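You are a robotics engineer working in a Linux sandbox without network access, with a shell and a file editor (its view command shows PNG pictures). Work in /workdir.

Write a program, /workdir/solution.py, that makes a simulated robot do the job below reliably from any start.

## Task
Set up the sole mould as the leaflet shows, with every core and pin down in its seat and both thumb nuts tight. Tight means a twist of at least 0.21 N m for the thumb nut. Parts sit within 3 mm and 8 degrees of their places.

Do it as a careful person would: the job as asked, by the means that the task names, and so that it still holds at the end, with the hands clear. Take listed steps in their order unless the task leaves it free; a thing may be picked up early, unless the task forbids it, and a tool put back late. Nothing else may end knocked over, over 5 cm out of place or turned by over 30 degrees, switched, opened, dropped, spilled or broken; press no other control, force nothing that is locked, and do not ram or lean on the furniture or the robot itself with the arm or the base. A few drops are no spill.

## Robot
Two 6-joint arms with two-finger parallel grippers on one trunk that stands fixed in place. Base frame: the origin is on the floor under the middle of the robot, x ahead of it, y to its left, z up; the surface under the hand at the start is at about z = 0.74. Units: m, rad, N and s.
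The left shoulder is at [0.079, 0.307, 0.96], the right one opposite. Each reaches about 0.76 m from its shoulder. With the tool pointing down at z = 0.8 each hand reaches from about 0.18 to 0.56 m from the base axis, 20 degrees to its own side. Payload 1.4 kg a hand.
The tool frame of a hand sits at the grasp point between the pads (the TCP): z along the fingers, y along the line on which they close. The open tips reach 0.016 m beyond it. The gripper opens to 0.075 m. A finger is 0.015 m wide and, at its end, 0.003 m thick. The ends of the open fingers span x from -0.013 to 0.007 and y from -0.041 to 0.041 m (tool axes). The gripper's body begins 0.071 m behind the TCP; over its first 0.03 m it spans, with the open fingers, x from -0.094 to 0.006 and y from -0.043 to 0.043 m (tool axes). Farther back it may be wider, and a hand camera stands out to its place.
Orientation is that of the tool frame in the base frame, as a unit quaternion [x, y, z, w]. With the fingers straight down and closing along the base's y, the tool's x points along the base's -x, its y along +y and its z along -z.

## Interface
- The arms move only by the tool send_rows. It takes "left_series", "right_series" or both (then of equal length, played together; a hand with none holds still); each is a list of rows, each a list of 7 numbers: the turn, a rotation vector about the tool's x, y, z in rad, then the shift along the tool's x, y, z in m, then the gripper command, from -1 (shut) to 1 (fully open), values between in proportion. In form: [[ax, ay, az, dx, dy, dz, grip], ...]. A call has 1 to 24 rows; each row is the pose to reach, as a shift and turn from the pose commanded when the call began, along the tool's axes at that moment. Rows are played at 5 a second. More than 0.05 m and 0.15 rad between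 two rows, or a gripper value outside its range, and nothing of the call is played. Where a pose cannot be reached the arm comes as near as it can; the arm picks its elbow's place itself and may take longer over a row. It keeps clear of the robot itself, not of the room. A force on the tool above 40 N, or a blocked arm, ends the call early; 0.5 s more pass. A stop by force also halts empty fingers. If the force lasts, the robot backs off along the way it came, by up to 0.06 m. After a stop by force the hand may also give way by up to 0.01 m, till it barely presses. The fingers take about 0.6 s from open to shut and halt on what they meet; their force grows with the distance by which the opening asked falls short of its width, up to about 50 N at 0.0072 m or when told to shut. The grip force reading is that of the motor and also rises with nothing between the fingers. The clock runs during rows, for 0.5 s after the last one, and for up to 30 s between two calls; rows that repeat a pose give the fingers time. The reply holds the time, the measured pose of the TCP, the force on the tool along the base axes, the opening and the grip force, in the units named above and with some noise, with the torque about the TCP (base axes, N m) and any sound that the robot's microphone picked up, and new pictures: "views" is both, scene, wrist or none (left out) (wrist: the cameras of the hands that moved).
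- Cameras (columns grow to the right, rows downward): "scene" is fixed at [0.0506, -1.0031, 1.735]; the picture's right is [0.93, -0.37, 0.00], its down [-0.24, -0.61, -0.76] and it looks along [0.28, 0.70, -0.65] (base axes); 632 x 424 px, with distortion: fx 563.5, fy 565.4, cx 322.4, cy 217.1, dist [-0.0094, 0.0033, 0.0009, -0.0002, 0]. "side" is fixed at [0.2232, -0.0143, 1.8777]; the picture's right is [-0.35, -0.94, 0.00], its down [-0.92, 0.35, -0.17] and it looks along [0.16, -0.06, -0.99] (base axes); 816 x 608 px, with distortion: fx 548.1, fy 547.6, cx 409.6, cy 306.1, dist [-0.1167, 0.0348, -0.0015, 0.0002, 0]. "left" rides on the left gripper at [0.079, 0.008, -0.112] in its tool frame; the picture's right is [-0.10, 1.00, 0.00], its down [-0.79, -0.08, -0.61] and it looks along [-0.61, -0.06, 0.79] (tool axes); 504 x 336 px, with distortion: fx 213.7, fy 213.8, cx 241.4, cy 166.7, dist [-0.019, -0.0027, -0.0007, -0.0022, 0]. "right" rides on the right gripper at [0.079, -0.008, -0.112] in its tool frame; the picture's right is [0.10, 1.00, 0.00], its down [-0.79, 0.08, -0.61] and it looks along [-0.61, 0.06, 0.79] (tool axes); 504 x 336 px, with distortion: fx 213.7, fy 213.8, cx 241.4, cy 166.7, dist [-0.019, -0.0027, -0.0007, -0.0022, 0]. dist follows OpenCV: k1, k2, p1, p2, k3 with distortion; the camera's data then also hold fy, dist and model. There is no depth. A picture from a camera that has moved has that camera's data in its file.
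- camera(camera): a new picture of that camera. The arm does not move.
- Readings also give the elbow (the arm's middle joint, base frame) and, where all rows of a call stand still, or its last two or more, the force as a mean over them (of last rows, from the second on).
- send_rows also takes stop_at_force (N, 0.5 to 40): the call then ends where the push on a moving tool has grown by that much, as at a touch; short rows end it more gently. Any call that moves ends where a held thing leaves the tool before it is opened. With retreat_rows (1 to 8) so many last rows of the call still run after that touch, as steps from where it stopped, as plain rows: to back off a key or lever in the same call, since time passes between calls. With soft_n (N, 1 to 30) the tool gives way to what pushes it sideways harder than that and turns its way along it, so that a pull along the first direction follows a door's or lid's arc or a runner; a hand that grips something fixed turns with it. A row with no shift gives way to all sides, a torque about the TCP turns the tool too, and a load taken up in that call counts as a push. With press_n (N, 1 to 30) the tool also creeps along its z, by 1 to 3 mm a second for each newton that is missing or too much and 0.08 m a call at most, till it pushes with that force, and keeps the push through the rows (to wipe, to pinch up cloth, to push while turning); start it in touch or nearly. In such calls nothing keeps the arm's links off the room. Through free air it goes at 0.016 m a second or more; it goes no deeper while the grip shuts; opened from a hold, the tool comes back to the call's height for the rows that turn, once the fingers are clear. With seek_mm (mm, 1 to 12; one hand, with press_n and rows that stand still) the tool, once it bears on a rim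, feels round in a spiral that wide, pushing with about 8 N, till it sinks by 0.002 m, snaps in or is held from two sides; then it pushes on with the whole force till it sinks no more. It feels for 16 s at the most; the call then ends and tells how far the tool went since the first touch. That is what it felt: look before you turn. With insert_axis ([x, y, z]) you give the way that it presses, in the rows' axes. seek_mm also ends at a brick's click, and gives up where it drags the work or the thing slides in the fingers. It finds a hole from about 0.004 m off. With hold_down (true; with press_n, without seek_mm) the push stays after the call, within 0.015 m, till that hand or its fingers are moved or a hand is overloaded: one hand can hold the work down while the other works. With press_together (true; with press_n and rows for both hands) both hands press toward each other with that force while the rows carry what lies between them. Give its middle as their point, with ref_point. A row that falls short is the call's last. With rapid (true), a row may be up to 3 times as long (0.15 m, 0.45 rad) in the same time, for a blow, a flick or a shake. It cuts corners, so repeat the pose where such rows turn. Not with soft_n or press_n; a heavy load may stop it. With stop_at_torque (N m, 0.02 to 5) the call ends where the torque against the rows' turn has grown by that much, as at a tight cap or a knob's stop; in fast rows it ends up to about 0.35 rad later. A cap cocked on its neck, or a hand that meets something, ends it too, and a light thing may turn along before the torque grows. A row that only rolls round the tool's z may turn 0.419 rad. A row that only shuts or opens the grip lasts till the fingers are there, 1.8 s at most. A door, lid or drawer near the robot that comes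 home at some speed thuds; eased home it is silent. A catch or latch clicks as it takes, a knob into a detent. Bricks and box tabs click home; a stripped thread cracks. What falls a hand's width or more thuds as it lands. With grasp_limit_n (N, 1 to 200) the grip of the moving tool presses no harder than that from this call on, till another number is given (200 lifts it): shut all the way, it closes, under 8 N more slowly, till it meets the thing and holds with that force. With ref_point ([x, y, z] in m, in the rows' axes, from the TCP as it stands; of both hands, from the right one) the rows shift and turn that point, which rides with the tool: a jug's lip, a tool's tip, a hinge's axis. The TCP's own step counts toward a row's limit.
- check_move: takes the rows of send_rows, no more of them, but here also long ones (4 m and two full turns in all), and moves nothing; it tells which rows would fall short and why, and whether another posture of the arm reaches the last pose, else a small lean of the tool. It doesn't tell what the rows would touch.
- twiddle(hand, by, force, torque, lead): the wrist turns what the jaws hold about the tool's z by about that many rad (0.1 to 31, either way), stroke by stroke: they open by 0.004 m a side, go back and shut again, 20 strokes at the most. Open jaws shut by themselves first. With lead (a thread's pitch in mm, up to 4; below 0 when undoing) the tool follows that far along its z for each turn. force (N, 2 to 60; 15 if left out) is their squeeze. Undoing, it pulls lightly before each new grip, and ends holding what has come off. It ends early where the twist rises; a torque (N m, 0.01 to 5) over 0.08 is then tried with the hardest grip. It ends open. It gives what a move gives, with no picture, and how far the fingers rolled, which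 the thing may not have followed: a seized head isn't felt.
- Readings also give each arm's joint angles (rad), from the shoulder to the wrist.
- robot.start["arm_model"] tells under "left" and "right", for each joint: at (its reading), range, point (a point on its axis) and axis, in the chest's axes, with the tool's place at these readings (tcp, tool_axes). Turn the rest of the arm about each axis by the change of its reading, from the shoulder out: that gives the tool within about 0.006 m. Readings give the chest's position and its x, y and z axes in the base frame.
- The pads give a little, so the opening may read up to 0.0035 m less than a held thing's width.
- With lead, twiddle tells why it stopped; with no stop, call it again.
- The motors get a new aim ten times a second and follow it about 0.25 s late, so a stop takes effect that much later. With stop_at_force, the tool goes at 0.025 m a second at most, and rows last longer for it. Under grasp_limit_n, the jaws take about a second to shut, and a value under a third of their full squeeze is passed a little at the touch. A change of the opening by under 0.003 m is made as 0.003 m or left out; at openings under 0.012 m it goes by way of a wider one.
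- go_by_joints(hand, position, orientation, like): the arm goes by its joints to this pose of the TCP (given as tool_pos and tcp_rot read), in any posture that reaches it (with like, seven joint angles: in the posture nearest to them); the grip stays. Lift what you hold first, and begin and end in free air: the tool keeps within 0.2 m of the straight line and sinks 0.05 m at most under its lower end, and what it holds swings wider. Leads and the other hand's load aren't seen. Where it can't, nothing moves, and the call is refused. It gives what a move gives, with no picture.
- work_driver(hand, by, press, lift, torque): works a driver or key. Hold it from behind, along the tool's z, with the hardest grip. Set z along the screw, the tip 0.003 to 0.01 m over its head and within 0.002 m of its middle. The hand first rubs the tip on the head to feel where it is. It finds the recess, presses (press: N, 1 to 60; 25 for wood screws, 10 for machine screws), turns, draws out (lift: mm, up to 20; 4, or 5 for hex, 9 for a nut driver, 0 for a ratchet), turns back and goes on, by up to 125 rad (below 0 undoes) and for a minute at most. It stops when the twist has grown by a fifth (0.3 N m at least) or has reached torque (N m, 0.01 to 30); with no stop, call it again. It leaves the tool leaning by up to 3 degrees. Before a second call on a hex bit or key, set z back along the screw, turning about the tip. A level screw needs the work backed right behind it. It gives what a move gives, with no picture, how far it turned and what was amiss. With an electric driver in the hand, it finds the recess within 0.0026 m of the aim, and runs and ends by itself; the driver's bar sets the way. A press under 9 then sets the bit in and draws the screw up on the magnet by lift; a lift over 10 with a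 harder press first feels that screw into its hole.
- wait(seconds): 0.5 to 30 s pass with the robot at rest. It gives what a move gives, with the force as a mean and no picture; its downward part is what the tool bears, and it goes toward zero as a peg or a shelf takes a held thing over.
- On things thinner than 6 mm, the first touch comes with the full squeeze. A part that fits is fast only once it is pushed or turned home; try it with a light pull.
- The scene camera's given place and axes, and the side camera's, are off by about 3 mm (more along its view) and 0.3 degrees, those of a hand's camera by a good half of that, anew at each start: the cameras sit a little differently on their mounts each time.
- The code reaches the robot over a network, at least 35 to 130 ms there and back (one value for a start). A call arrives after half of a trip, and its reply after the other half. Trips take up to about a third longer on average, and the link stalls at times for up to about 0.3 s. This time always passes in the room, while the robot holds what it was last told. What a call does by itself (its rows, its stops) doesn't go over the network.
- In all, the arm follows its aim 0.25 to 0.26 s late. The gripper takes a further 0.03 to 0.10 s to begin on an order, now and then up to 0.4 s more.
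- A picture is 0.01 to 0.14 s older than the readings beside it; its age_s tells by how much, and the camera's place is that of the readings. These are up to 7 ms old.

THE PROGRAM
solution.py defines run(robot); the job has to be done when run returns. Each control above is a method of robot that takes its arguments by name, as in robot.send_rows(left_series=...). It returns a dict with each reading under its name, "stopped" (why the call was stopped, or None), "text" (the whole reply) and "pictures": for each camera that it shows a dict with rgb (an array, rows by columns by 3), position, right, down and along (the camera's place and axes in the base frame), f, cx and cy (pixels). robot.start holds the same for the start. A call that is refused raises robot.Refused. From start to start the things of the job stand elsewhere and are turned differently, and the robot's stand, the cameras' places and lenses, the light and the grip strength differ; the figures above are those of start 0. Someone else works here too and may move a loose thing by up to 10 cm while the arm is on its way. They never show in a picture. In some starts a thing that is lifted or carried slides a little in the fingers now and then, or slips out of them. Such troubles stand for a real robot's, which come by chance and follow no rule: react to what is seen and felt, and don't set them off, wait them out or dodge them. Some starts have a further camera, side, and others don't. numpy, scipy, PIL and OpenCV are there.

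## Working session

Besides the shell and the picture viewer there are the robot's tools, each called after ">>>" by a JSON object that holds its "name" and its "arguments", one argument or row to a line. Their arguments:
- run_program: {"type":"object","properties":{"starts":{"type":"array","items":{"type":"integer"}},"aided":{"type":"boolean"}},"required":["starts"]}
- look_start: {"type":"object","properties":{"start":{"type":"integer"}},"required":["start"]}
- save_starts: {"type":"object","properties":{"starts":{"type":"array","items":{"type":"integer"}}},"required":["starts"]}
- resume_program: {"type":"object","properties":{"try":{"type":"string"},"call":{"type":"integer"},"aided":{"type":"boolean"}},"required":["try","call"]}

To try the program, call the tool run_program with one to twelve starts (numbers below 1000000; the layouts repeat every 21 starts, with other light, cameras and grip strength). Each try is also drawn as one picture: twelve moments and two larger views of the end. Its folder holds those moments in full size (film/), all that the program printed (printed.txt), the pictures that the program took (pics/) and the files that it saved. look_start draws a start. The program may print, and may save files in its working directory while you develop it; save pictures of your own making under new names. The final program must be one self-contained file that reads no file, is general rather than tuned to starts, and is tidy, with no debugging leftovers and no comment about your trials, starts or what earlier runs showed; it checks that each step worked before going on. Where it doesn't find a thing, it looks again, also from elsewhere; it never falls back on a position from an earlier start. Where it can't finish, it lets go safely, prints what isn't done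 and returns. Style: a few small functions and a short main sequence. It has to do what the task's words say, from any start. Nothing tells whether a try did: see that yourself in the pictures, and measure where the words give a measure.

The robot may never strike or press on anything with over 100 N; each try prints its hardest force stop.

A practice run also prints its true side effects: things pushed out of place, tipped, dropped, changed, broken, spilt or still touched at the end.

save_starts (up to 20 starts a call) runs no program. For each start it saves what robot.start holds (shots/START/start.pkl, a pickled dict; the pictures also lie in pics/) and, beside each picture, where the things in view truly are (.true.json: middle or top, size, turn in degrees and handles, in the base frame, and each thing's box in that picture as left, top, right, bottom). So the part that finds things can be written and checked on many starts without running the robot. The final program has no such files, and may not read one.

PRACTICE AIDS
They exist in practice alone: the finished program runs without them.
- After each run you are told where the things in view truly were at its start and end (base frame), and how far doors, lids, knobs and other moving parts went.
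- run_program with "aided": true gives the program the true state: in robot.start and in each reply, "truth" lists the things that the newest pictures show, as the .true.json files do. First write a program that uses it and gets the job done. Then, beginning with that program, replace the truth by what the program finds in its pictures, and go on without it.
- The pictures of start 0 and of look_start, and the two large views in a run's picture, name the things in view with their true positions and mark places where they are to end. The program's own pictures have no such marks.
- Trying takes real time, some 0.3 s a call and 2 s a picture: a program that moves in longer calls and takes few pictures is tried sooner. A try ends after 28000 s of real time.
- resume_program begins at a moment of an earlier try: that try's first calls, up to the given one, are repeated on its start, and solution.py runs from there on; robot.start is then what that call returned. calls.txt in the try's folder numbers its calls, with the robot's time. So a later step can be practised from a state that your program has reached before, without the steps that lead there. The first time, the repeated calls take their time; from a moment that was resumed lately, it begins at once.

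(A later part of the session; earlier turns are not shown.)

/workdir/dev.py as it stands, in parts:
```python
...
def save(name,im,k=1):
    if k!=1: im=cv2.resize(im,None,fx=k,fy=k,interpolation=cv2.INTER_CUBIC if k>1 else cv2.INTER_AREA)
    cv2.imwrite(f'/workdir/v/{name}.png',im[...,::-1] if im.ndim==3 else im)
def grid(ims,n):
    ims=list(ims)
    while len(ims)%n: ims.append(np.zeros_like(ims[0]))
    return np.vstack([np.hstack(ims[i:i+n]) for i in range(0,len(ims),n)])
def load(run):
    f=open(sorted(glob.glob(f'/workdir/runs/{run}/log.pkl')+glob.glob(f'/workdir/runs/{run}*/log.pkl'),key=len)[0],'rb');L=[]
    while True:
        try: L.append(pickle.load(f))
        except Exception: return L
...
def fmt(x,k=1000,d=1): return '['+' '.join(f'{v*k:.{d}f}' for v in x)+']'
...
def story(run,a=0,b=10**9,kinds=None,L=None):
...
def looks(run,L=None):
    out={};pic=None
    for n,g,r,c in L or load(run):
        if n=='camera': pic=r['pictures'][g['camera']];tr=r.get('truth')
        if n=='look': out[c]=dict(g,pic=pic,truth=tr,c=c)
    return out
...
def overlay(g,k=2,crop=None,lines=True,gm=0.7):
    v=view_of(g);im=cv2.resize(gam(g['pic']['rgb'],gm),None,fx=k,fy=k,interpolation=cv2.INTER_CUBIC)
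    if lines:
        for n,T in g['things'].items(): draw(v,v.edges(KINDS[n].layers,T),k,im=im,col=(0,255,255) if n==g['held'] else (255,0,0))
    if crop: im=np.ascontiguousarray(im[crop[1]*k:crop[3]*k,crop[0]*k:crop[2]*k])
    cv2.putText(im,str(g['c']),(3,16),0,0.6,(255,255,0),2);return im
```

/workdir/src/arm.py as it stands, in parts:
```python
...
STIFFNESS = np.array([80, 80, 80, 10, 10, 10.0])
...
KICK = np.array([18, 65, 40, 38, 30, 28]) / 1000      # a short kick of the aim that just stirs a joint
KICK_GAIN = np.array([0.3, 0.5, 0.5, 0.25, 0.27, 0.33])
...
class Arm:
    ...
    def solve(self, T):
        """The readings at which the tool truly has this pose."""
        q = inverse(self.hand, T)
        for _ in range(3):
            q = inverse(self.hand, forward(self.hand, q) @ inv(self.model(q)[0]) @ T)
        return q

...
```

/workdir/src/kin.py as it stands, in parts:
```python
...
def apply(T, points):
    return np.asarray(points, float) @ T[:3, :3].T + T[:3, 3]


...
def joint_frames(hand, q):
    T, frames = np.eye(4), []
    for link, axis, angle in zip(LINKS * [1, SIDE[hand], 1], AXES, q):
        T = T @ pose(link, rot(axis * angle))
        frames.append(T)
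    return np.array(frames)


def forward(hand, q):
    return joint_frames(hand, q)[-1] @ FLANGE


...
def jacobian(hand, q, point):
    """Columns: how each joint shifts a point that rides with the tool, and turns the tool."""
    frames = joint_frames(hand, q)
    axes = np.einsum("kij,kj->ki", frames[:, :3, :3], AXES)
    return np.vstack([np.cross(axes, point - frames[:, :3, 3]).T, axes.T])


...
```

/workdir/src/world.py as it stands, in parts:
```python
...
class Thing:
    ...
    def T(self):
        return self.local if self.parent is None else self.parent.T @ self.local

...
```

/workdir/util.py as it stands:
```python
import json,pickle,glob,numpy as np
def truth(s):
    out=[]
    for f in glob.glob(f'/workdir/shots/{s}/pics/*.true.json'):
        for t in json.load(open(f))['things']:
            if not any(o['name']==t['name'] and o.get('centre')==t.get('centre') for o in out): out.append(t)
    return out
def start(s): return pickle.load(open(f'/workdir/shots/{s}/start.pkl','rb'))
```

```bash
cd /workdir; python3 - <<'E'
exec(open('dev.py').read())
L=load('009_start4')
story(None,75,175,'plan trouble lowered pushed miss trim inhand took state',L)
E
```

```text
75 plan right size stamp right lean 16 head 90 cost 0.8 True
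76 state r [484.7 -482.1 838.6] q [-411 731 -195 802 172 -837] lag [-8 -30 16 -17 21 -12] 35.4
78 state r [485.9 -481.6 808.5] q [-412 772 -136 696 173 -833] lag [-4 39 8 -10 9 9] 35.4
80 state r [486.4 -481.2 781.1] q [-412 817 -99 612 173 -836] lag [-7 41 7 -8 13 -6] 35.4
81 trim error=[-1.5 -0.5 -1.4 9.9 11.3 -2.6]
82 state r [486.5 -481.1 780.9] q [-411 816 -100 614 173 -834] lag [-2 2 2 -4 0 -2] 15.6
83 took thing=right size stamp local=[9.5 0.3 33.1] yaw -90 tilt 163.6
84 state r [485.3 -480.3 804.5] q [-409 771 -128 689 172 -834] lag [-1 -29 -24 23 -1 1] 15.6
86 state r [483.3 -480.2 849.1] q [-408 712 -212 840 172 -833] lag [1 -30 -23 20 -1 2] 15.6
87 state r [559.3 -115.2 854.5] q [366 1099 -922 1110 -115 268] lag [6 32 -9 10 -18 14] 15.6
88 inhand thing=right size stamp T=[560.5 -115.3 819.9] yaw -90 tilt 0.5 share=0.98 length=69.9 d=[-0.7 0.0 0.4 0.3 -10.6 0.4]
89 state r [557.6 -115.8 813.2] q [364 1103 -765 955 -113 266] lag [1 40 -4 -20 1 -7] 15.6
90 inhand thing=right size stamp T=[558.1 -116.0 778.4] yaw -90 tilt 0.0 share=0.907 length=68.2 d=[-0.6 0.2 0.4 -1.9 -10.7 0.8]
90 trim error=[4.0 2.2 1.4 1.6 -10.8 2.4]
91 state r [562.3 -113.3 813.3] q [364 1102 -766 937 -113 280] lag [-0 3 -2 13 0 -8] 15.6
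92 inhand thing=right size stamp T=[563.6 -113.4 778.8] yaw -91 tilt 1.4 share=0.92 length=68.1 d=[-0.8 0.1 0.5 0.4 -14.7 0.2]
92 trim error=[-1.3 -0.5 1.0 -9.0 8.8 14.0]
93 state r [561.8 -114.8 813.6] q [365 1102 -766 936 -99 199] lag [-0 1 -1 2 24 -16] 15.6
94 inhand thing=right size stamp T=[563.5 -115.4 779.1] yaw -86 tilt 1.3 share=0.893 length=68 d=[-0.9 0.1 0.6 -1.6 -16.5 0.7]
94 trim error=[-1.1 1.7 0.6 4.2 5.7 -65.8]
95 state r [562.1 -113.9 813.7] q [366 1102 -767 937 -103 237] lag [-0 -0 1 25 4 13] 15.6
96 inhand thing=right size stamp T=[563.1 -113.5 778.8] yaw -88 tilt 1.3 share=0.911 length=68.1 d=[-0.9 0.1 0.6 0.0 -17.2 0.3]
96 trim error=[-0.7 -0.2 0.9 -5.9 5.3 -30.6]
97 state r [560.4 -114.2 813.5] q [365 1102 -767 942 -102 237] lag [0 -0 1 -3 -1 1] 15.6
98 inhand thing=right size stamp T=[561.6 -113.9 778.8] yaw -88 tilt 1.0 share=0.911 length=68 d=[-0.9 0.1 0.6 -0.6 -15.8 0.5]
98 trim error=[0.7 0.2 0.9 -4.8 -0.1 -30.2]
99 state r [559.3 -114.4 806.8] q [365 1115 -763 936 -102 238] lag [-0 42 -4 6 -0 -1] 15.6
100 inhand thing=right size stamp T=[560.6 -114.3 772.3] yaw -88 tilt 0.6 share=0.872 length=68 d=[-0.9 0.2 0.6 -1.3 -16.5 0.6]
100 lowered thing=right size stamp error=[0.1 -0.0 -11.5 -2.4 -7.5 -30.0]
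101 state r [558.6 -115.2 820.5] q [365 1108 -813 996 -103 237] lag [0 -35 -15 16 0 0] 15.6
102 state r [561.2 -113.8 813.0] q [367 1112 -780 949 -113 264] lag [4 32 9 -13 -20 18] 15.6
103 inhand thing=right size stamp T=[562.5 -113.9 777.9] yaw -90 tilt 0.8 share=0.904 length=68.1 d=[-0.8 0.1 0.5 -0.2 -13.3 0.4]
103 trim error=[-0.3 0.2 1.9 -3.6 0.6 -4.9]
104 state r [560.4 -115.6 811.1] q [366 1109 -776 946 -103 218] lag [1 -21 -7 3 19 -11] 15.6
105 inhand thing=right size stamp T=[561.7 -115.4 776.6] yaw -87 tilt 0.7 share=0.888 length=68.1 d=[-0.8 0.2 0.5 -2.1 -14.6 0.9]
105 trim error=[0.6 1.6 3.1 4.9 -3.3 -46.5]
106 state r [560.7 -113.4 812.2] q [366 1110 -777 946 -107 239] lag [-1 -3 1 1 4 -10] 15.6
107 inhand thing=right size stamp T=[562.0 -113.9 777.6] yaw -88 tilt 0.8 share=0.878 length=68.1 d=[-0.8 0.2 0.5 -1.8 -13.5 0.7]
107 trim error=[0.2 0.2 2.1 -1.3 -0.7 -27.3]
108 state r [559.9 -115.3 805.1] q [365 1125 -775 941 -106 239] lag [1 40 -3 6 -0 -1] 15.6
109 inhand thing=right size stamp T=[562.3 -114.5 769.7] yaw -88 tilt 1.9 share=0.862 length=63.7 d=[-2.3 0.3 1.6 -1.6 -43.4 0.4]
109 lowered thing=right size stamp error=[-0.0 0.3 -9.6 1.5 -10.8 -27.9]
110 state r [560.0 -114.6 795.3] q [364 1132 -747 904 -105 239] lag [-0 45 22 -13 1 1] 15.6
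111 inhand thing=right size stamp T=[560.2 -114.8 760.9] yaw -88 tilt 0.3 share=0.51 length=70.1 d=[-0.3 -0.1 0.1 1.4 -4.0 -0.3]
111 pushed thing=right size stamp error=[-0.2 0.1 0.1 1.1 -8.8 -28.5]
112 state r [560.4 -115.7 796.0] q [364 1129 -747 907 -106 239] lag [2 18 9 21 3 1] 15.6
113 inhand thing=right size stamp T=[560.3 -114.7 761.0] yaw -88 tilt 0.2 share=0.487 length=68.2 d=[-0.5 0.0 0.2 -0.0 -5.2 0.1]
113 pushed thing=right size stamp error=[-0.1 0.2 -0.1 1.0 -8.9 -29.0]
114 state r [559.5 -114.8 795.5] q [363 1129 -749 908 -106 239] lag [0 1 0 -0 1 -0] 27.5
116 state r [557.6 -115.3 838.4] q [363 1108 -885 1072 -106 238] lag [-1 -23 -28 23 1 -1] 27.5
117 plan left strap pin of the left sole right lean 34 head 30 cost 2.2 True
118 state r [512.6 -423.7 841.4] q [-213 526 221 246 -271 322] lag [-10 -26 19 -20 -17 12] 30.6
120 state r [510.6 -424.4 809.1] q [-217 591 264 150 -270 309] lag [-8 37 16 -23 -11 -8] 30.6
122 state r [510.3 -424.3 781.4] q [-218 651 294 61 -270 317] lag [-4 39 12 -20 -15 14] 30.6
123 miss thing=pin rack share=0.521 length=589
123 trouble thing=left strap pin of the left sole text=it is not where it was
125 state r [510.1 -423.6 840.8] q [-213 523 219 264 -270 316] lag [0 -27 -20 17 8 -1] 30.6
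126 state r [524.6 -458.0 912.0] q [-572 926 -659 1332 479 1514] lag [-9 38 -17 14 26 15] 30.6
127 plan left strap pin of the left sole right lean 37 head 90 cost 2.2 True
128 state r [508.5 -430.5 841.5] q [-376 526 225 276 398 -710] lag [7 -27 16 -15 -17 -15] 30.6
130 state r [508.8 -431.1 808.3] q [-377 599 268 161 401 -711] lag [3 37 10 -10 -3 4] 30.6
132 state r [507.5 -430.5 780.5] q [-377 661 297 70 400 -712] lag [5 41 2 -8 -11 5] 30.6
133 miss thing=plate share=0.495 length=626
133 trim error=[1.6 0.7 -1.2 1.8 11.6 0.5]
134 state r [507.4 -430.5 780.4] q [-378 659 297 72 401 -712] lag [1 2 2 -4 -2 0] 10.5
135 miss thing=plate share=0.502 length=638
135 took thing=left strap pin of the left sole local=[15.9 0.1 30.6] yaw -90 tilt 142.5
136 state r [506.5 -430.6 806.0] q [-379 595 277 155 401 -712] lag [1 -25 -23 20 -1 2] 10.5
138 state r [505.3 -430.1 850.8] q [-379 503 217 309 402 -712] lag [2 -27 -20 17 -4 2] 10.5
139 state r [580.6 41.5 855.2] q [593 1103 -828 614 -49 -26] lag [5 40 -22 21 -17 14] 10.5
140 inhand thing=left strap pin of the left sole T=[587.0 44.0 821.2] yaw -60 tilt 0.5 share=0.785 length=58.4 d=[-0.9 0.0 -0.1 0.2 -5.0 -0.1]
141 state r [582.8 42.5 819.4] q [592 1127 -728 480 -48 -27] lag [-1 44 9 -13 7 1] 10.5
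142 inhand thing=left strap pin of the left sole T=[589.2 45.3 785.5] yaw -60 tilt 1.1 share=0.654 length=61.4 d=[-0.8 0.0 0.3 -0.1 -7.9 0.5]
142 trim error=[-1.6 -0.2 -5.2 -5.3 10.8 -0.7]
143 state r [582.1 41.9 814.3] q [592 1133 -729 480 -49 -15] lag [-0 -4 5 -2 1 -7] 10.5
144 inhand thing=left strap pin of the left sole T=[587.7 45.1 780.4] yaw -60 tilt 0.7 share=0.637 length=61.4 d=[-0.8 -0.0 0.2 0.8 -7.6 -0.2]
144 trim error=[-0.1 -0.1 -0.1 -7.9 0.1 9.7]
145 state r [581.8 41.1 813.0] q [592 1136 -726 479 -48 -13] lag [1 47 1 -1 -2 -2] 10.5
146 inhand thing=left strap pin of the left sole T=[587.0 44.7 778.9] yaw -60 tilt 0.6 share=0.547 length=64.6 d=[-0.5 0.0 0.2 0.1 -5.2 0.2]
146 lowered thing=left strap pin of the left sole error=[-0.8 -0.6 -17.8 -7.3 -2.5 9.3]
147 state r [580.5 40.4 823.0] q [590 1128 -765 533 -48 -15] lag [-1 -41 -12 16 1 -0] 10.5
148 state r [582.4 42.9 818.5] q [593 1132 -735 485 -49 -24] lag [2 38 18 -21 -5 -17] 10.5
149 inhand thing=left strap pin of the left sole T=[588.8 45.3 784.5] yaw -60 tilt 0.9 share=0.675 length=61.4 d=[-0.8 -0.0 0.2 0.4 -7.7 0.1]
149 trim error=[-1.2 -0.3 -4.2 -5.3 6.2 1.9]
150 state r [583.0 41.6 818.5] q [592 1129 -735 486 -49 -17] lag [1 5 2 -2 -1 -5] 10.5
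151 inhand thing=left strap pin of the left sole T=[588.5 45.5 784.4] yaw -60 tilt 0.9 share=0.668 length=61.4 d=[-0.8 -0.0 0.3 0.5 -7.8 0.1]
151 trim error=[-0.9 -0.5 -4.1 -8.0 4.3 6.4]
152 state r [582.0 42.1 817.4] q [591 1129 -733 486 -48 -17] lag [0 3 -1 -0 -1 -2] 10.5
153 inhand thing=left strap pin of the left sole T=[588.1 45.3 783.7] yaw -60 tilt 0.9 share=0.663 length=61.4 d=[-0.8 -0.0 0.2 0.2 -7.6 0.3]
153 trim error=[-0.5 -0.3 -3.4 -7.6 2.9 6.1]
154 state r [581.9 41.1 815.0] q [590 1133 -733 487 -47 -17] lag [1 -2 2 -2 -2 -2] 10.5
155 inhand thing=left strap pin of the left sole T=[587.4 44.8 780.9] yaw -60 tilt 0.6 share=0.656 length=61.4 d=[-0.8 -0.0 0.3 1.0 -7.8 -0.4]
155 trim error=[0.2 0.2 -0.7 -5.3 -1.0 6.3]
156 state r [580.0 40.6 811.1] q [590 1136 -723 483 -47 -17] lag [0 47 -5 1 -1 -1] 10.5
157 inhand thing=left strap pin of the left sole T=[584.0 42.5 775.0] yaw -60 tilt 0.9 share=0.552 length=71.3 d=[1.9 -0.2 0.9 2.3 9.6 -1.2]
157 lowered thing=left strap pin of the left sole error=[1.0 0.6 -15.8 -0.4 -8.0 6.4]
158 state r [577.5 39.0 820.0] q [591 1121 -744 529 -49 -18] lag [-1 -35 -28 24 1 -1] 10.5
159 state r [581.6 43.1 819.6] q [593 1130 -738 492 -49 -28] lag [-1 39 21 -28 2 -13] 10.5
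160 inhand thing=left strap pin of the left sole T=[588.3 45.0 785.5] yaw -60 tilt 0.8 share=0.645 length=61.4 d=[-0.8 -0.0 0.3 -0.0 -7.9 0.5]
160 trim error=[-0.7 0.0 -5.2 -2.0 5.3 -0.8]
161 state r [584.4 43.4 818.7] q [593 1128 -731 473 -49 -21] lag [-0 5 -4 15 0 -5] 10.5
162 inhand thing=left strap pin of the left sole T=[590.4 46.8 784.5] yaw -60 tilt 1.5 share=0.649 length=61.4 d=[-0.8 -0.0 0.2 0.3 -7.5 0.2]
162 trim error=[-2.8 -1.8 -4.2 -12.4 13.7 3.9]
163 state r [580.6 41.4 813.4] q [594 1128 -718 475 -50 -21] lag [-1 2 -10 1 1 -1] 10.5
164 inhand thing=left strap pin of the left sole T=[586.4 44.3 779.5] yaw -60 tilt 0.5 share=0.655 length=58.3 d=[-0.9 -0.0 0.1 0.2 -7.8 0.1]
164 trim error=[1.2 0.7 1.0 -2.9 -0.1 4.5]
165 state r [581.0 40.6 813.3] q [593 1129 -717 475 -49 -23] lag [1 -0 2 -3 -1 2] 10.5
166 inhand thing=left strap pin of the left sole T=[586.6 44.2 779.5] yaw -60 tilt 0.5 share=0.602 length=61.4 d=[-0.8 -0.0 0.2 0.2 -7.4 0.1]
166 trim error=[1.0 0.8 0.9 -2.0 0.7 1.4]
167 state r [581.8 41.4 814.1] q [593 1128 -717 471 -49 -22] lag [1 0 2 1 -1 -2] 10.5
168 miss thing=left thumb nut share=0.577 length=58.8
168 inhand thing=left strap pin of the left sole T=[587.5 44.9 780.1] yaw -60 tilt 0.9 share=0.651 length=58.3 d=[-1.0 -0.0 0.2 -0.1 -8.4 0.4]
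168 trim error=[0.2 0.1 0.3 -5.8 4.0 2.5]
169 state r [581.5 41.5 813.0] q [592 1132 -715 469 -47 -22] lag [1 46 4 -1 -2 -1] 10.5
170 miss thing=left thumb nut share=0.572 length=58.8
170 inhand thing=left strap pin of the left sole T=[586.9 44.6 778.8] yaw -60 tilt 0.6 share=0.547 length=64.6 d=[-0.4 -0.0 0.2 0.1 -4.2 0.2]
170 lowered thing=left strap pin of the left sole error=[-0.8 -0.6 -17.7 -5.1 2.7 2.6]
171 state r [580.2 40.7 826.5] q [592 1115 -751 525 -49 -22] lag [-1 -34 -14 14 1 0] 10.5
172 state r [579.9 41.5 827.2] q [593 1116 -749 523 -49 -21] lag [-1 -1 -1 2 1 -1] 22.4
174 plan right strap pin of the left sole right lean 31 head 45 cost 1.8 True
175 state r [525.0 -462.9 841.3] q [-330 610 68 318 -67 3] lag [-8 -26 15 -16 -15 10] 30.6
```

```bash
cd /workdir; python3 - <<'E'
exec(open('dev.py').read())
for r in ['009_start4','009_start6','009_start12']:
    L=load(r);print(r)
    for n,g,rr,c in L:
        if n=='state': lag=g['aim']-g['rest']
        if n=='inhand': ih=g
        if n=='trim': tr=g['error']
        if n=='lowered': print(c,g['thing'][:16],'trim',fmt(tr[:3]),'low',fmt(g['error']),'lag2 %.0f'%(lag[1]*1000),'ih',fmt(ih['d'][[0,1,2,4]]))
        if n=='pushed': print('      pushed',fmt(g['error']),fmt(lag,1000,0))
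E
```

```text
009_start4
52 left size stamp trim [-0.6 0.1 -2.8] low [-0.8 -0.0 -17.3 -3.6 -4.7 -12.9] lag2 41 ih [-0.6 0.1 0.3 -11.7]
59 left size stamp trim [0.4 0.1 0.9] low [0.5 0.1 -12.2 -3.3 -8.2 -16.4] lag2 39 ih [-1.0 0.1 0.6 -14.7]
70 left size stamp trim [-0.4 -0.3 -0.8] low [1.0 0.4 -12.8 0.4 -18.6 7.6] lag2 43 ih [-0.7 0.1 0.3 -11.7]
100 right size stamp trim [0.7 0.2 0.9] low [0.1 -0.0 -11.5 -2.4 -7.5 -30.0] lag2 42 ih [-0.9 0.2 0.6 -16.5]
109 right size stamp trim [0.2 0.2 2.1] low [-0.0 0.3 -9.6 1.5 -10.8 -27.9] lag2 40 ih [-2.3 0.3 1.6 -43.4]
      pushed [-0.2 0.1 0.1 1.1 -8.8 -28.5] [-0 45 22 -13 1 1]
      pushed [-0.1 0.2 -0.1 1.0 -8.9 -29.0] [2 18 9 21 3 1]
146 left strap pin o trim [-0.1 -0.1 -0.1] low [-0.8 -0.6 -17.8 -7.3 -2.5 9.3] lag2 47 ih [-0.5 0.0 0.2 -5.2]
157 left strap pin o trim [0.2 0.2 -0.7] low [1.0 0.6 -15.8 -0.4 -8.0 6.4] lag2 47 ih [1.9 -0.2 0.9 9.6]
170 left strap pin o trim [0.2 0.1 0.3] low [-0.8 -0.6 -17.7 -5.1 2.7 2.6] lag2 46 ih [-0.4 -0.0 0.2 -4.2]
205 right strap pin  trim [0.4 -0.3 0.2] low [0.2 -0.6 -14.6 -4.5 -7.3 -9.5] lag2 43 ih [1.4 -0.1 0.5 9.0]
212 right strap pin  trim [-0.1 -0.1 -0.3] low [0.7 0.3 -12.5 0.6 -15.1 1.5] lag2 42 ih [-0.8 0.2 -0.2 -4.1]
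219 right strap pin  trim [-0.6 0.1 -1.8] low [-0.6 -0.0 -15.8 -7.0 -4.5 18.0] lag2 40 ih [2.4 0.1 0.8 18.0]
268 left strap pin o trim [6.9 2.5 3.9] low [0.3 -0.7 0.3 -38.5 -17.2 14.1] lag2 69 ih [1.4 -0.0 0.7 13.9]
      pushed [-0.7 -0.4 -12.1 -35.6 -6.4 10.3] [-1 12 24 -22 -10 2]
      pushed [-11.1 -0.2 -13.5 -40.5 31.9 11.5] [1 31 22 6 -34 -2]
318 right strap pin  trim [4.8 0.7 1.3] low [5.3 0.3 -10.5 -41.0 -39.6 -17.4] lag2 38 ih [-1.6 0.2 -0.7 -16.0]
      pushed [-0.8 -0.7 -9.2 -46.4 -14.2 -20.2] [-1 5 16 -12 -17 1]
      pushed [0.4 -0.4 3.2 -36.6 -18.6 -27.7] [-2 11 6 -8 -30 3]
347 sprue bush trim [-0.5 0.3 0.3] low [-0.7 0.2 -14.3 3.4 -7.8 16.6] lag2 44 ih [-0.9 0.0 -0.6 -1.0]
356 sprue bush trim [0.5 0.5 1.1] low [0.5 0.4 -13.2 5.0 -10.0 -5.5] lag2 42 ih [-0.9 0.0 -0.6 -1.1]
361 sprue bush trim [0.4 0.3 1.9] low [-0.3 -0.1 -14.4 1.0 -5.5 -0.7] lag2 47 ih [-0.9 0.0 -0.6 -1.2]
421 left ring trim [0.1 -0.3 1.5] low [1.9 -1.8 -21.7 20.1 -14.2 0.9] lag2 48 ih [0.0 0.0 0.0 0.4]
      pushed [-1.2 -1.1 2.9 17.1 1.7 0.3] [1 35 38 -8 -4 -1]
      pushed [0.4 -1.7 0.1 14.6 -4.2 0.2] [-0 3 -4 43 -2 1]
458 right ring trim [-0.0 0.6 0.7] low [0.6 1.2 -22.2 -11.8 -22.1 -1.1] lag2 44 ih [0.0 -0.0 -0.1 0.6]
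465 right ring trim [0.8 0.6 1.2] low [1.5 0.7 -21.6 1.6 -23.5 -1.1] lag2 43 ih [-0.0 0.0 0.1 0.1]
      pushed [-1.1 0.8 1.9 -11.7 1.4 3.6] [2 40 29 -8 2 0]
      pushed [-0.4 1.2 0.7 -9.7 -2.5 5.1] [-1 -2 3 50 5 0]
509 left thumb nut trim [-0.8 0.6 -1.6] low [-0.9 0.6 -4.1 -5.2 14.4 -29.3] lag2 44 ih [-0.0 0.0 0.4 3.6]
518 left thumb nut trim [-0.8 0.7 -1.6] low [-0.8 0.8 -4.0 -9.0 4.1 -36.2] lag2 45 ih [0.0 0.1 0.3 1.9]
527 left thumb nut trim [-0.0 0.4 -0.8] low [0.2 0.7 -3.4 -9.2 3.1 11.1] lag2 46 ih [-0.0 -0.1 0.4 2.8]
550 right thumb nut trim [-0.6 0.8 -1.2] low [0.1 -0.3 -0.9 -3.6 -9.7 -4.6] lag2 37 ih [0.2 -0.0 -0.3 -8.6]
561 right thumb nut trim [-0.3 -0.6 1.0] low [-0.2 -0.9 -2.3 3.9 4.8 4.7] lag2 46 ih [-0.1 -0.2 0.1 -11.2]
570 right thumb nut trim [-0.7 0.2 -0.6] low [0.2 -0.7 0.8 -9.1 -8.6 3.6] lag2 36 ih [0.2 -0.0 -0.3 -10.2]
      pushed [0.8 -2.2 0.9 -13.0 -13.2 3.0] [-1 -9 7 20 1 1]
      pushed [1.3 -2.0 0.5 -14.5 -12.9 3.9] [2 29 15 50 1 1]
009_start6
65 left size stamp trim [0.0 0.6 1.9] low [0.1 0.6 -10.4 4.2 -17.5 -15.5] lag2 41 ih [-2.4 0.5 1.3 -24.8]
      pushed [-0.7 0.0 0.5 2.9 -15.4 -16.3] [0 43 28 -6 1 1]
      pushed [0.1 0.5 0.4 5.4 -18.6 -15.7] [-1 20 13 42 6 -1]
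98 right size stamp trim [-0.6 -0.1 -0.6] low [0.4 0.1 -11.9 2.2 -16.6 -53.2] lag2 37 ih [-1.2 0.4 0.7 -19.0]
109 right size stamp trim [-0.2 -0.2 -0.2] low [0.8 0.1 -12.2 -1.3 -12.6 15.5] lag2 42 ih [-1.3 0.5 0.8 -19.9]
116 right size stamp trim [-0.4 -0.3 -0.9] low [-0.1 -0.2 -14.1 -1.3 -10.6 12.8] lag2 42 ih [-1.2 0.3 0.9 -20.8]
293 left strap pin o trim [-0.9 -0.3 -1.2] low [0.2 0.2 -12.0 -3.3 -11.9 17.1] lag2 36 ih [-1.0 -0.1 0.1 -8.1]
300 left strap pin o trim [0.1 -0.1 -0.2] low [0.2 -0.0 -13.9 -4.1 -12.8 19.6] lag2 44 ih [0.5 -0.3 0.4 3.0]
307 left strap pin o trim [0.8 0.2 0.9] low [0.9 0.3 -12.9 -1.4 -17.0 18.5] lag2 44 ih [-0.8 -0.1 0.1 -6.8]
330 right strap pin  trim [-0.4 -0.3 -2.2] low [-0.2 -0.2 -16.0 -5.1 -9.7 19.7] lag2 43 ih [2.1 -0.3 0.9 13.6]
341 right strap pin  trim [0.2 -0.1 -0.4] low [0.5 0.1 -14.0 -2.8 -10.5 15.3] lag2 42 ih [0.2 -0.2 0.4 1.2]
358 right strap pin  trim [-1.2 -0.3 -2.9] low [0.4 0.2 -12.2 0.6 -17.2 10.8] lag2 36 ih [-0.9 -0.1 0.1 -8.3]
386 sprue bush trim [-0.5 -0.5 -1.6] low [0.6 0.2 -11.9 3.4 -13.3 -25.3] lag2 38 ih [-0.4 0.1 -0.4 1.8]
403 sprue bush trim [1.0 0.3 1.5] low [0.5 0.1 -11.3 3.5 -10.2 -29.4] lag2 42 ih [-0.4 0.1 -0.4 2.5]
      pushed [-0.5 -0.4 0.2 2.9 -8.0 -29.5] [0 41 30 -11 -0 1]
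      pushed [-0.6 -0.5 0.0 3.6 -8.7 -29.8] [-0 17 15 32 -1 1]
437 left ring trim [0.2 0.5 -0.9] low [1.3 -0.1 -22.7 12.6 -21.3 7.1] lag2 40 ih [0.0 0.0 0.0 0.8]
444 left ring trim [0.9 -0.1 1.6] low [1.6 -0.4 -23.3 6.0 -20.1 -7.3] lag2 48 ih [-0.0 0.0 0.0 -1.6]
455 left ring trim [0.9 -0.7 1.0] low [2.2 -1.5 -22.5 -4.8 -17.4 -3.6] lag2 44 ih [-0.1 0.0 0.0 -4.1]
482 right ring trim [-0.8 -0.3 -2.2] low [-0.4 0.1 -25.6 -9.8 -16.3 -5.4] lag2 42 ih [-0.0 -0.1 -0.1 -0.6]
493 right ring trim [0.8 0.3 0.9] low [0.9 0.4 -21.8 -8.4 -19.0 3.7] lag2 38 ih [0.0 -0.1 -0.1 0.3]
      pushed [-1.4 -0.1 2.1 -9.1 1.4 4.9] [0 39 30 -14 -1 -0]
      pushed [-1.3 -0.5 2.0 -9.2 -1.2 4.8] [0 0 0 32 -1 -1]
537 left thumb nut trim [-0.2 0.3 -0.9] low [0.7 -0.7 0.0 6.3 -13.7 -6.4] lag2 41 ih [0.3 0.2 -0.1 -3.3]
546 left thumb nut trim [-0.4 -0.2 -0.1] low [-0.1 -1.0 -0.1 -14.4 -9.1 26.3] lag2 40 ih [0.1 0.0 0.2 8.4]
555 left thumb nut trim [-0.2 0.9 -3.0] low [1.0 -0.6 -0.1 -3.8 -12.0 6.9] lag2 36 ih [0.2 0.2 0.0 3.1]
597 right thumb nut trim [-0.0 0.3 0.5] low [0.5 -0.0 -0.7 0.1 -11.8 -5.4] lag2 46 ih [-0.1 -0.2 -0.0 2.0]
602 right thumb nut trim [-0.4 0.1 -0.3] low [0.1 -0.2 -0.8 -10.0 -7.1 2.8] lag2 43 ih [-0.0 -0.2 -0.1 0.5]
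611 right thumb nut trim [-0.0 -0.1 -1.1] low [1.0 -0.9 0.8 -3.8 -15.3 -10.5] lag2 39 ih [-0.0 -0.2 -0.0 0.9]
      pushed [1.1 -1.5 0.8 -4.8 -16.4 -10.1] [0 -1 -3 31 1 -1]
      pushed [1.8 -2.0 0.5 -9.3 -18.1 -9.5] [1 31 10 48 -1 0]
009_start12
107 right size stamp trim [0.3 -0.3 0.9] low [-0.1 -0.4 -13.7 -17.6 -14.5 0.5] lag2 40 ih [-1.1 -0.1 -0.0 -20.9]
114 right size stamp trim [1.2 0.0 2.1] low [1.0 -0.0 -12.3 -15.6 -20.6 -2.4] lag2 40 ih [-0.8 0.0 -0.1 -14.4]
121 right size stamp trim [1.0 0.6 1.6] low [0.4 0.5 -7.1 -12.2 -17.1 12.5] lag2 38 ih [-1.3 -0.1 0.0 -25.8]
      pushed [-0.0 0.3 0.2 -12.3 -14.2 11.6] [-4 31 32 -23 16 -2]
      pushed [0.2 0.4 0.2 -13.6 -15.7 12.0] [-2 9 14 8 31 -3]
148 left strap pin o trim [0.2 -0.0 -0.2] low [-0.2 -0.3 -15.5 -4.2 -12.8 -22.7] lag2 38 ih [2.4 -0.2 1.0 14.0]
155 left strap pin o trim [-0.6 -0.1 -0.2] low [1.1 0.9 -12.5 0.5 -11.7 -19.7] lag2 43 ih [-1.0 0.1 -0.1 -6.5]
168 left strap pin o trim [0.2 0.4 1.7] low [0.8 0.7 -12.2 -3.6 -7.1 -13.6] lag2 42 ih [-1.1 0.0 -0.1 -8.2]
202 right strap pin  trim [0.6 0.4 1.4] low [1.7 0.9 -14.0 -3.1 -12.5 -29.1] lag2 45 ih [-0.4 -0.2 0.2 -3.5]
211 right strap pin  trim [-0.1 -0.1 -0.8] low [-0.5 -0.2 -15.8 -11.5 -5.2 -11.8] lag2 41 ih [2.5 -0.1 0.9 16.0]
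222 right strap pin  trim [0.1 -0.0 0.1] low [-0.0 -0.2 -15.6 -6.2 -7.5 -21.3] lag2 45 ih [2.2 -0.2 0.8 13.6]
256 left strap pin o trim [0.3 0.6 1.0] low [2.0 1.7 -13.5 -15.6 -15.5 1.9] lag2 47 ih [-0.0 -0.0 -0.0 -0.1]
267 left strap pin o trim [0.3 0.2 -0.7] low [1.9 1.2 -13.5 -6.7 -26.9 -21.2] lag2 44 ih [0.8 -0.3 0.4 7.3]
286 left strap pin o trim [0.7 0.3 0.7] low [2.2 1.3 -13.4 -5.0 -25.9 -30.9] lag2 47 ih [0.7 -0.3 0.4 7.1]
334 right strap pin  trim [-0.9 -0.2 -0.4] low [3.1 -0.1 -14.2 -7.0 -27.7 3.3] lag2 65 ih [-1.0 0.1 -0.5 -9.4]
492 sprue bush trim [-0.0 -0.5 -1.7] low [0.7 0.2 -11.1 -6.0 -33.0 -14.4] lag2 29 ih [-0.1 0.2 -0.4 -2.1]
      pushed [0.1 0.4 0.9 2.5 -23.7 -17.4] [-5 34 12 -5 28 -2]
      pushed [0.3 0.5 0.8 0.6 -24.4 -17.2] [-1 10 4 27 36 -2]
550 left ring trim [4.3 -2.0 -0.7] low [5.2 -2.6 -21.5 28.0 17.1 1.1] lag2 55 ih [0.0 0.1 -0.1 0.5]
      pushed [0.6 -0.1 -2.0 54.9 -12.9 2.3] [-1 53 -6 48 -2 4]
      pushed [0.2 -0.1 0.6 56.4 0.2 2.7] [1 50 11 28 -4 -1]
590 right ring trim [0.0 0.3 1.6] low [1.4 0.8 -18.6 -2.4 -21.7 -1.7] lag2 36 ih [0.0 -0.0 0.0 0.5]
      pushed [-0.3 0.2 1.6 -7.9 1.9 0.8] [1 44 24 -15 -1 0]
      pushed [0.9 0.7 0.6 -6.4 -1.8 1.1] [1 6 -7 29 -3 0]
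628 left thumb nut trim [0.6 -0.5 1.1] low [1.2 -1.0 -2.1 7.5 5.2 29.8] lag2 49 ih [-0.3 -0.1 0.2 14.3]
635 left thumb nut trim [0.3 -0.6 2.1] low [0.8 -0.9 -2.1 3.5 2.1 14.6] lag2 50 ih [-0.2 -0.2 0.1 15.0]
644 left thumb nut trim [0.9 -0.4 1.7] low [1.2 -0.3 -2.1 8.2 -2.6 -3.7] lag2 50 ih [-0.3 -0.1 0.2 8.1]
694 right thumb nut trim [3.1 -2.6 3.6] low [2.4 -1.6 1.0 21.1 28.8 -2.9] lag2 45 ih [-0.4 0.2 -0.2 -18.7]
      pushed [4.5 -4.6 0.7 17.6 24.8 -4.5] [-1 -2 -6 39 1 1]
      pushed [4.9 -4.3 0.9 20.5 29.5 -3.6] [1 26 15 77 1 -0]
```

```bash
cd /workdir; python3 - <<'E'
exec(open('dev.py').read())
LK=looks('009_start4')
cs=[98,113,144,133]
for c,g in LK.items():
    if g['held']=='sprue bush' and g['tool'][2,3]<0.82: cs.append(c);break
for c,g in LK.items():
    if g['held']=='left thumb nut' and g['tool'][1,3]<0.1 and g['tool'][2,3]<0.83: cs.append(c);break
save('a',grid([overlay(LK[c],3,(130,20,350,220),False) for c in cs],3))
E
```

```text
(no output)
```

View /workdir/v/a.png

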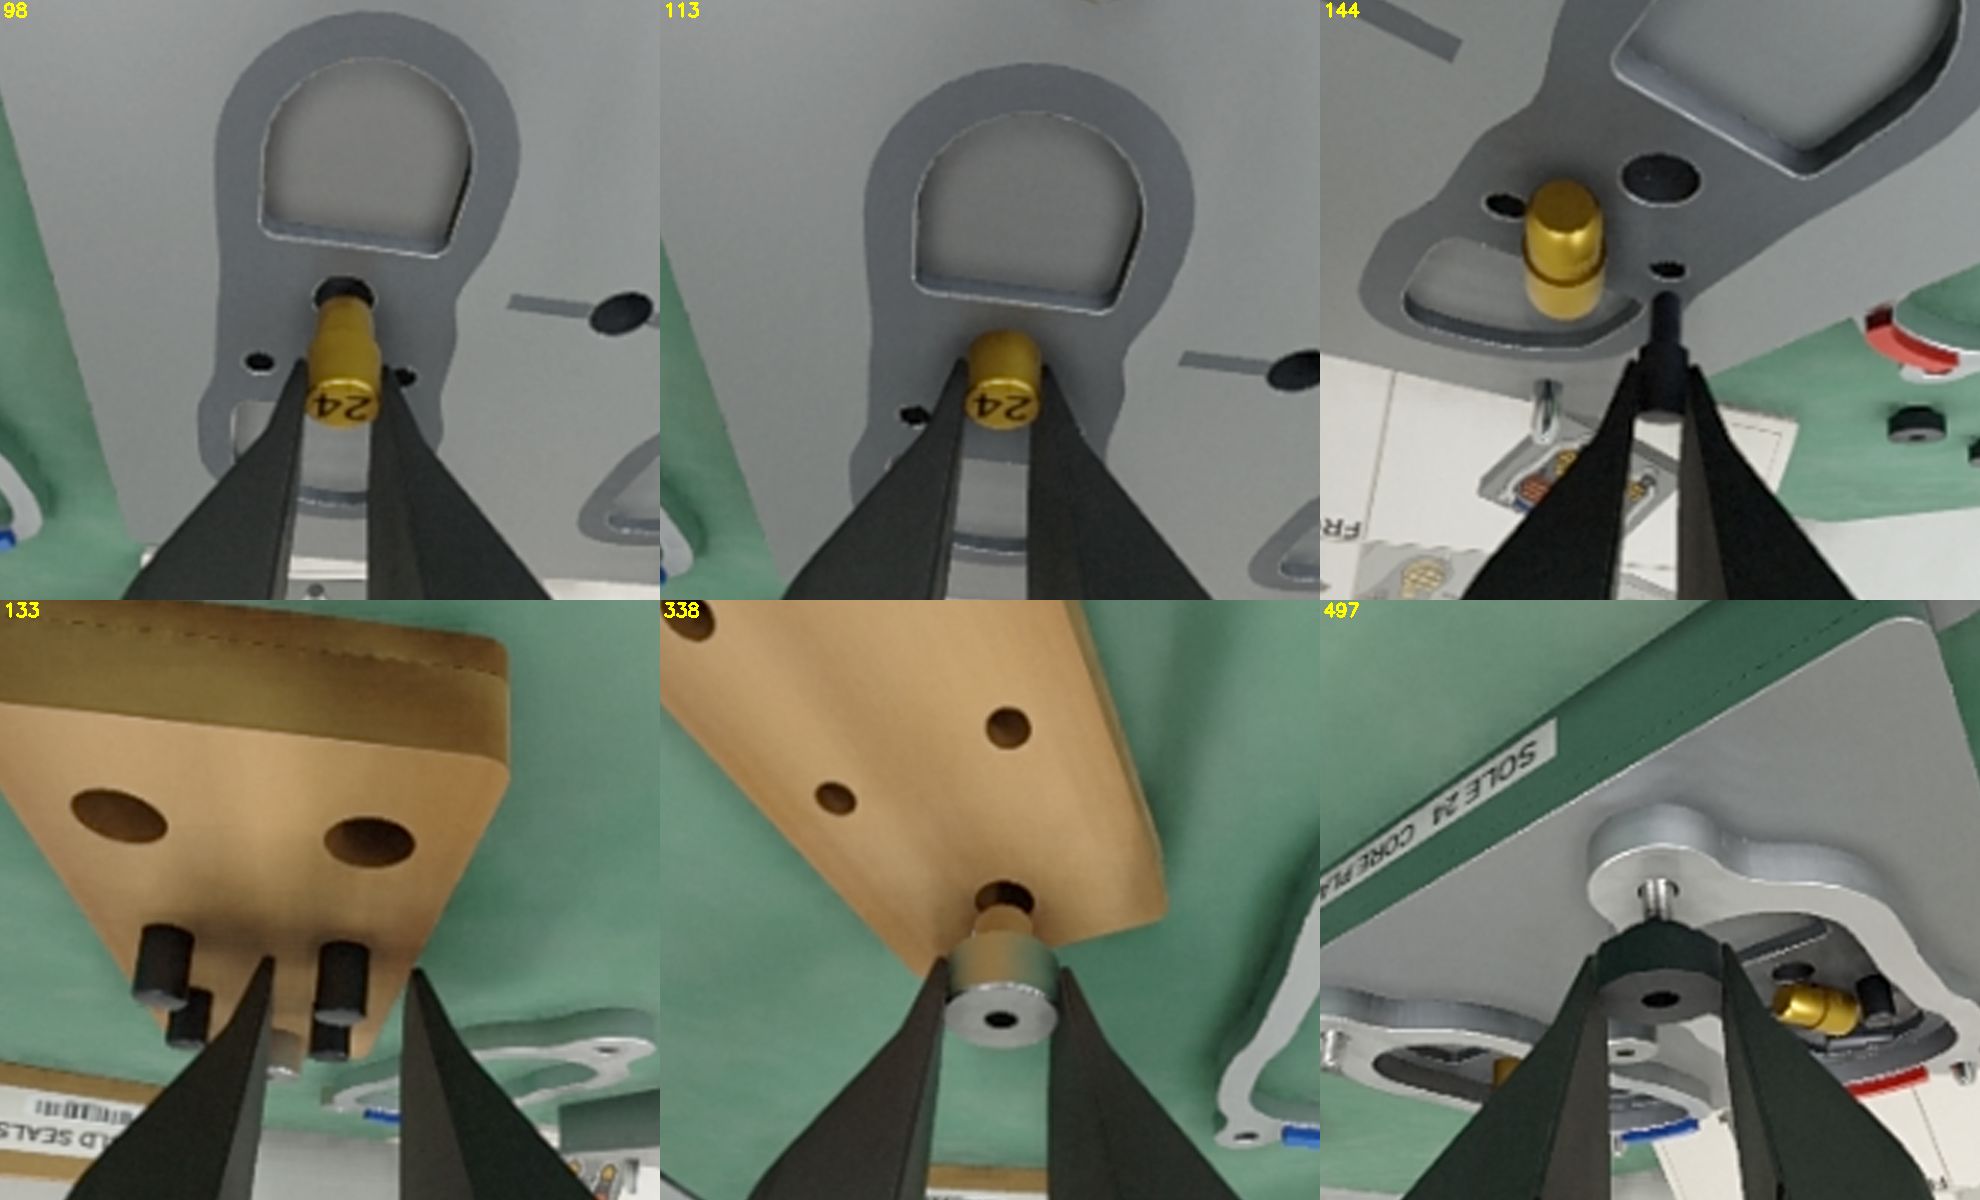

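```bash
cd /workdir; cat > exp/fric.py <<'E'
exec(open('/workdir/dev.py').read())
rows=[];nud=[]
for r in RUNS:
    L=load(r);S=None
    for n,g,rr,c in L:
        if n=='send': S=g
        if n=='nudge': nud.append(dict(g,run=r))
        if n=='state' and S is not None:
            A=S['aims']
            if len(A)>=4 and np.allclose(A[-1],A[-2]) and not np.allclose(A[0],A[-1]) and (g['tool'][2,3]>0.812 or not g['held']):
                rows.append(dict(run=r,hand=g['hand'],q=g['q'],q0=S['q'],A=A,held=g['held'],c=c))
            S=None
def grav(hand,q):
    F=joint_frames(hand,q);T=forward(hand,q);P=[(F[1,:3,3]+F[2,:3,3])/2,(F[2,:3,3]+F[3,:3,3])/2,F[4,:3,3],apply(F[5],[0.06,0,0])]
    return sum(m*9.81*jacobian(hand,q,p)[2]*(np.arange(6)<=k) for m,p,k in zip([1.3,1.0,0.6,0.8],P,[1,2,3,5]))
kinds=['heel','toe','stamp','strap','bush','ring','nut']
for j in range(6):
    X=[];y=[];R=[]
    for w in rows:
        d=w['A'][-2,j]-w['A'][-4,j];mv=w['q'][j]-w['q0'][j]
        if abs(mv)<0.02 or d*mv<=0 or abs(d)<0.002: continue
        s=np.sign(mv);G=grav(w['hand'],w['q'])[j];pay=jacobian(w['hand'],w['q'],forward(w['hand'],w['q'])[:3,3])[2,j]*9.81/STIFFNESS[j]
        X.append([1,G,s,s*abs(G)]+[pay*(k in (w['held'] or '')) for k in kinds]);y.append((w['A'][-1,j]-w['q'][j])*1000);R.append(w['run']+w['hand'][0])
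    X=np.array(X);y=np.array(y);R=np.array(R);wt=np.ones(len(y))
    for _ in range(5):
        c=np.linalg.solve(X.T*wt@X+1e-7*np.eye(X.shape[1]),X.T@(wt*y));e=y-X@c;wt=1/(1+(e/8)**2)
    print('J',j+1,len(y),'off,G,band,bandG',c[:4].round(2),'mass',c[4:].round(0),'G range',X[:,1].min().round(1),X[:,1].max().round(1),'res',np.percentile(e*X[:,2],[5,25,50,75,95]).round(1))
    print('    ',{k[-8:]:round(float(np.median((e*X[:,2])[R==k])),1) for k in sorted(set(R))})
for j in range(6):
    D=np.array([[g['dq'][j],g['got'][j],g['extra'][j]] for g in nud if g['dq'][j]!=0])*1000
    for sg in (1,-1):
        d=D[D[:,0]*sg>0]*sg;k=KICK[j]*1000+d[:,0]/KICK_GAIN[j]+d[:,2];o=np.argsort(k)
        print('J',j+1,sg,len(d),' | '.join(f"k{k[i].mean():.0f} want {d[i,0].mean():.1f} got {np.median(d[i,1]):.1f}±{d[i,1].std():.1f}" for i in np.array_split(o,5) if len(i)))
E
(echo "RUNS=['009_start4','009_start6','009_start12']"; cat exp/fric.py) | python3 -
```

```text
J 1 253 off,G,band,bandG [-0.33  0.    8.62  0.  ] mass [0. 0. 0. 0. 0. 0. 0.] G range 0.0 0.0 res [-2.6 -1.1  0.   1.1  2.9]
     {'start12l': 0.0, 'start12r': 0.6, '_start4l': -0.6, '_start4r': -0.8, '_start6l': -0.0, '_start6r': 0.0}
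J 2 401 off,G,band,bandG [-1.66  0.3  11.58  2.06] mass [  0.   0.  98.  30. 160. 230.  45.] G range -13.2 -5.7 res [-17.   -2.6  -0.    2.7   7.2]
     {'start12l': 1.3, 'start12r': -0.2, '_start4l': 1.5, '_start4r': 0.3, '_start6l': -1.2, '_start6r': -0.4}
J 3 486 off,G,band,bandG [ 3.34  1.5  32.36 -2.9 ] mass [  0.   0. -32. -33. -50. 359. 100.] G range -5.7 -3.7 res [-29.8  -6.   -0.    4.6  16.3]
     {'start12l': 3.5, 'start12r': -0.7, '_start4l': -2.5, '_start4r': 1.0, '_start6l': -1.6, '_start6r': 0.8}
J 4 487 off,G,band,bandG [-1.42 -0.69 19.26  2.1 ] mass [  0.   0. -14.  44.  67. 310.  46.] G range -1.0 0.4 res [-12.5  -4.6  -0.3   4.8  11.6]
     {'start12l': -0.8, 'start12r': 3.4, '_start4l': 3.2, '_start4r': -1.3, '_start6l': -0.6, '_start6r': -1.9}
J 5 203 off,G,band,bandG [ 0.13  1.23 17.37 11.17] mass [   0.    0.   28.   17. -386.  398.   56.] G range -0.3 0.3 res [-4.9 -2.3 -0.1  2.2  5.5]
     {'start12l': 2.9, 'start12r': -2.8, '_start4l': 2.2, '_start4r': 1.8, '_start6l': 0.8, '_start6r': -0.6}
J 6 265 off,G,band,bandG [-0.59  0.   14.03  0.  ] mass [    0.     0.   227.   -28.   550.   994. -1258.] G range -0.0 0.0 res [-4.7 -2.1  0.2  2.1  4.9]
     {'start12l': 0.1, 'start12r': 0.9, '_start4l': -1.7, '_start4r': 0.2, '_start6l': -2.2, '_start6r': 1.0}
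J 1 1 13 k28 want 3.6 got 3.0±1.6 | k36 want 5.5 got 1.6±3.8 | k39 want 6.2 got 3.7±3.2 | k42 want 7.1 got 9.9±2.9 | k47 want 8.7 got 9.4±1.7
J 1 -1 13 k32 want 4.2 got 2.1±1.0 | k37 want 5.7 got 6.6±1.6 | k41 want 7.2 got 8.4±1.2 | k45 want 8.6 got 7.1±2.9 | k50 want 10.4 got 11.5±0.3
J 2 1 66 k75 want 4.9 got 1.1±2.2 | k79 want 6.5 got 0.6±4.1 | k84 want 7.4 got 0.7±6.2 | k90 want 9.5 got 3.7±4.4 | k110 want 15.8 got -10.7±25.0
J 2 -1 64 k55 want 7.8 got 35.6±21.5 | k72 want 5.9 got 7.1±9.8 | k76 want 5.9 got 4.4±11.3 | k81 want 8.1 got 9.8±12.8 | k88 want 12.0 got 21.2±19.0
J 3 1 8 k52 want 8.5 got 23.5±5.7 | k62 want 10.9 got 14.5±2.1 | k68 want 14.1 got 13.6±3.5 | k74 want 17.0 got 23.3±0.0 | k74 want 17.2 got 37.7±0.0
J 3 -1 3 k63 want 11.6 got -4.8±0.0 | k71 want 10.3 got -0.2±0.0 | k71 want 15.6 got 0.7±0.0
J 4 1 81 k49 want 3.1 got 2.9±3.6 | k57 want 4.9 got 3.6±6.4 | k67 want 7.2 got 7.8±4.0 | k79 want 10.3 got 7.9±12.9 | k120 want 18.0 got 1.0±14.6
J 4 -1 102 k47 want 5.2 got 2.7±15.7 | k57 want 5.4 got 7.0±6.1 | k66 want 7.9 got 13.2±18.6 | k80 want 13.0 got 19.4±13.5 | k120 want 21.2 got 28.7±19.8
J 5 1 57 k39 want 3.3 got 2.1±3.8 | k54 want 6.2 got 7.2±5.6 | k72 want 11.4 got 12.9±3.3 | k92 want 16.5 got 18.5±6.0 | k117 want 23.4 got 22.9±2.2
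J 5 -1 58 k39 want 2.1 got 0.9±2.8 | k45 want 3.9 got 1.5±2.4 | k49 want 4.9 got 4.9±2.6 | k56 want 5.4 got 6.8±6.6 | k84 want 13.7 got 16.8±5.4
J 6 1 96 k33 want 2.3 got 2.4±2.1 | k40 want 4.3 got 4.4±2.1 | k48 want 6.8 got 8.1±2.5 | k65 want 12.3 got 13.5±2.7 | k89 want 20.2 got 19.0±3.0
J 6 -1 108 k32 want 2.0 got 2.3±2.2 | k38 want 3.4 got 3.9±1.2 | k46 want 5.7 got 6.9±1.4 | k58 want 9.7 got 11.2±1.7 | k86 want 19.0 got 17.5±2.4
```

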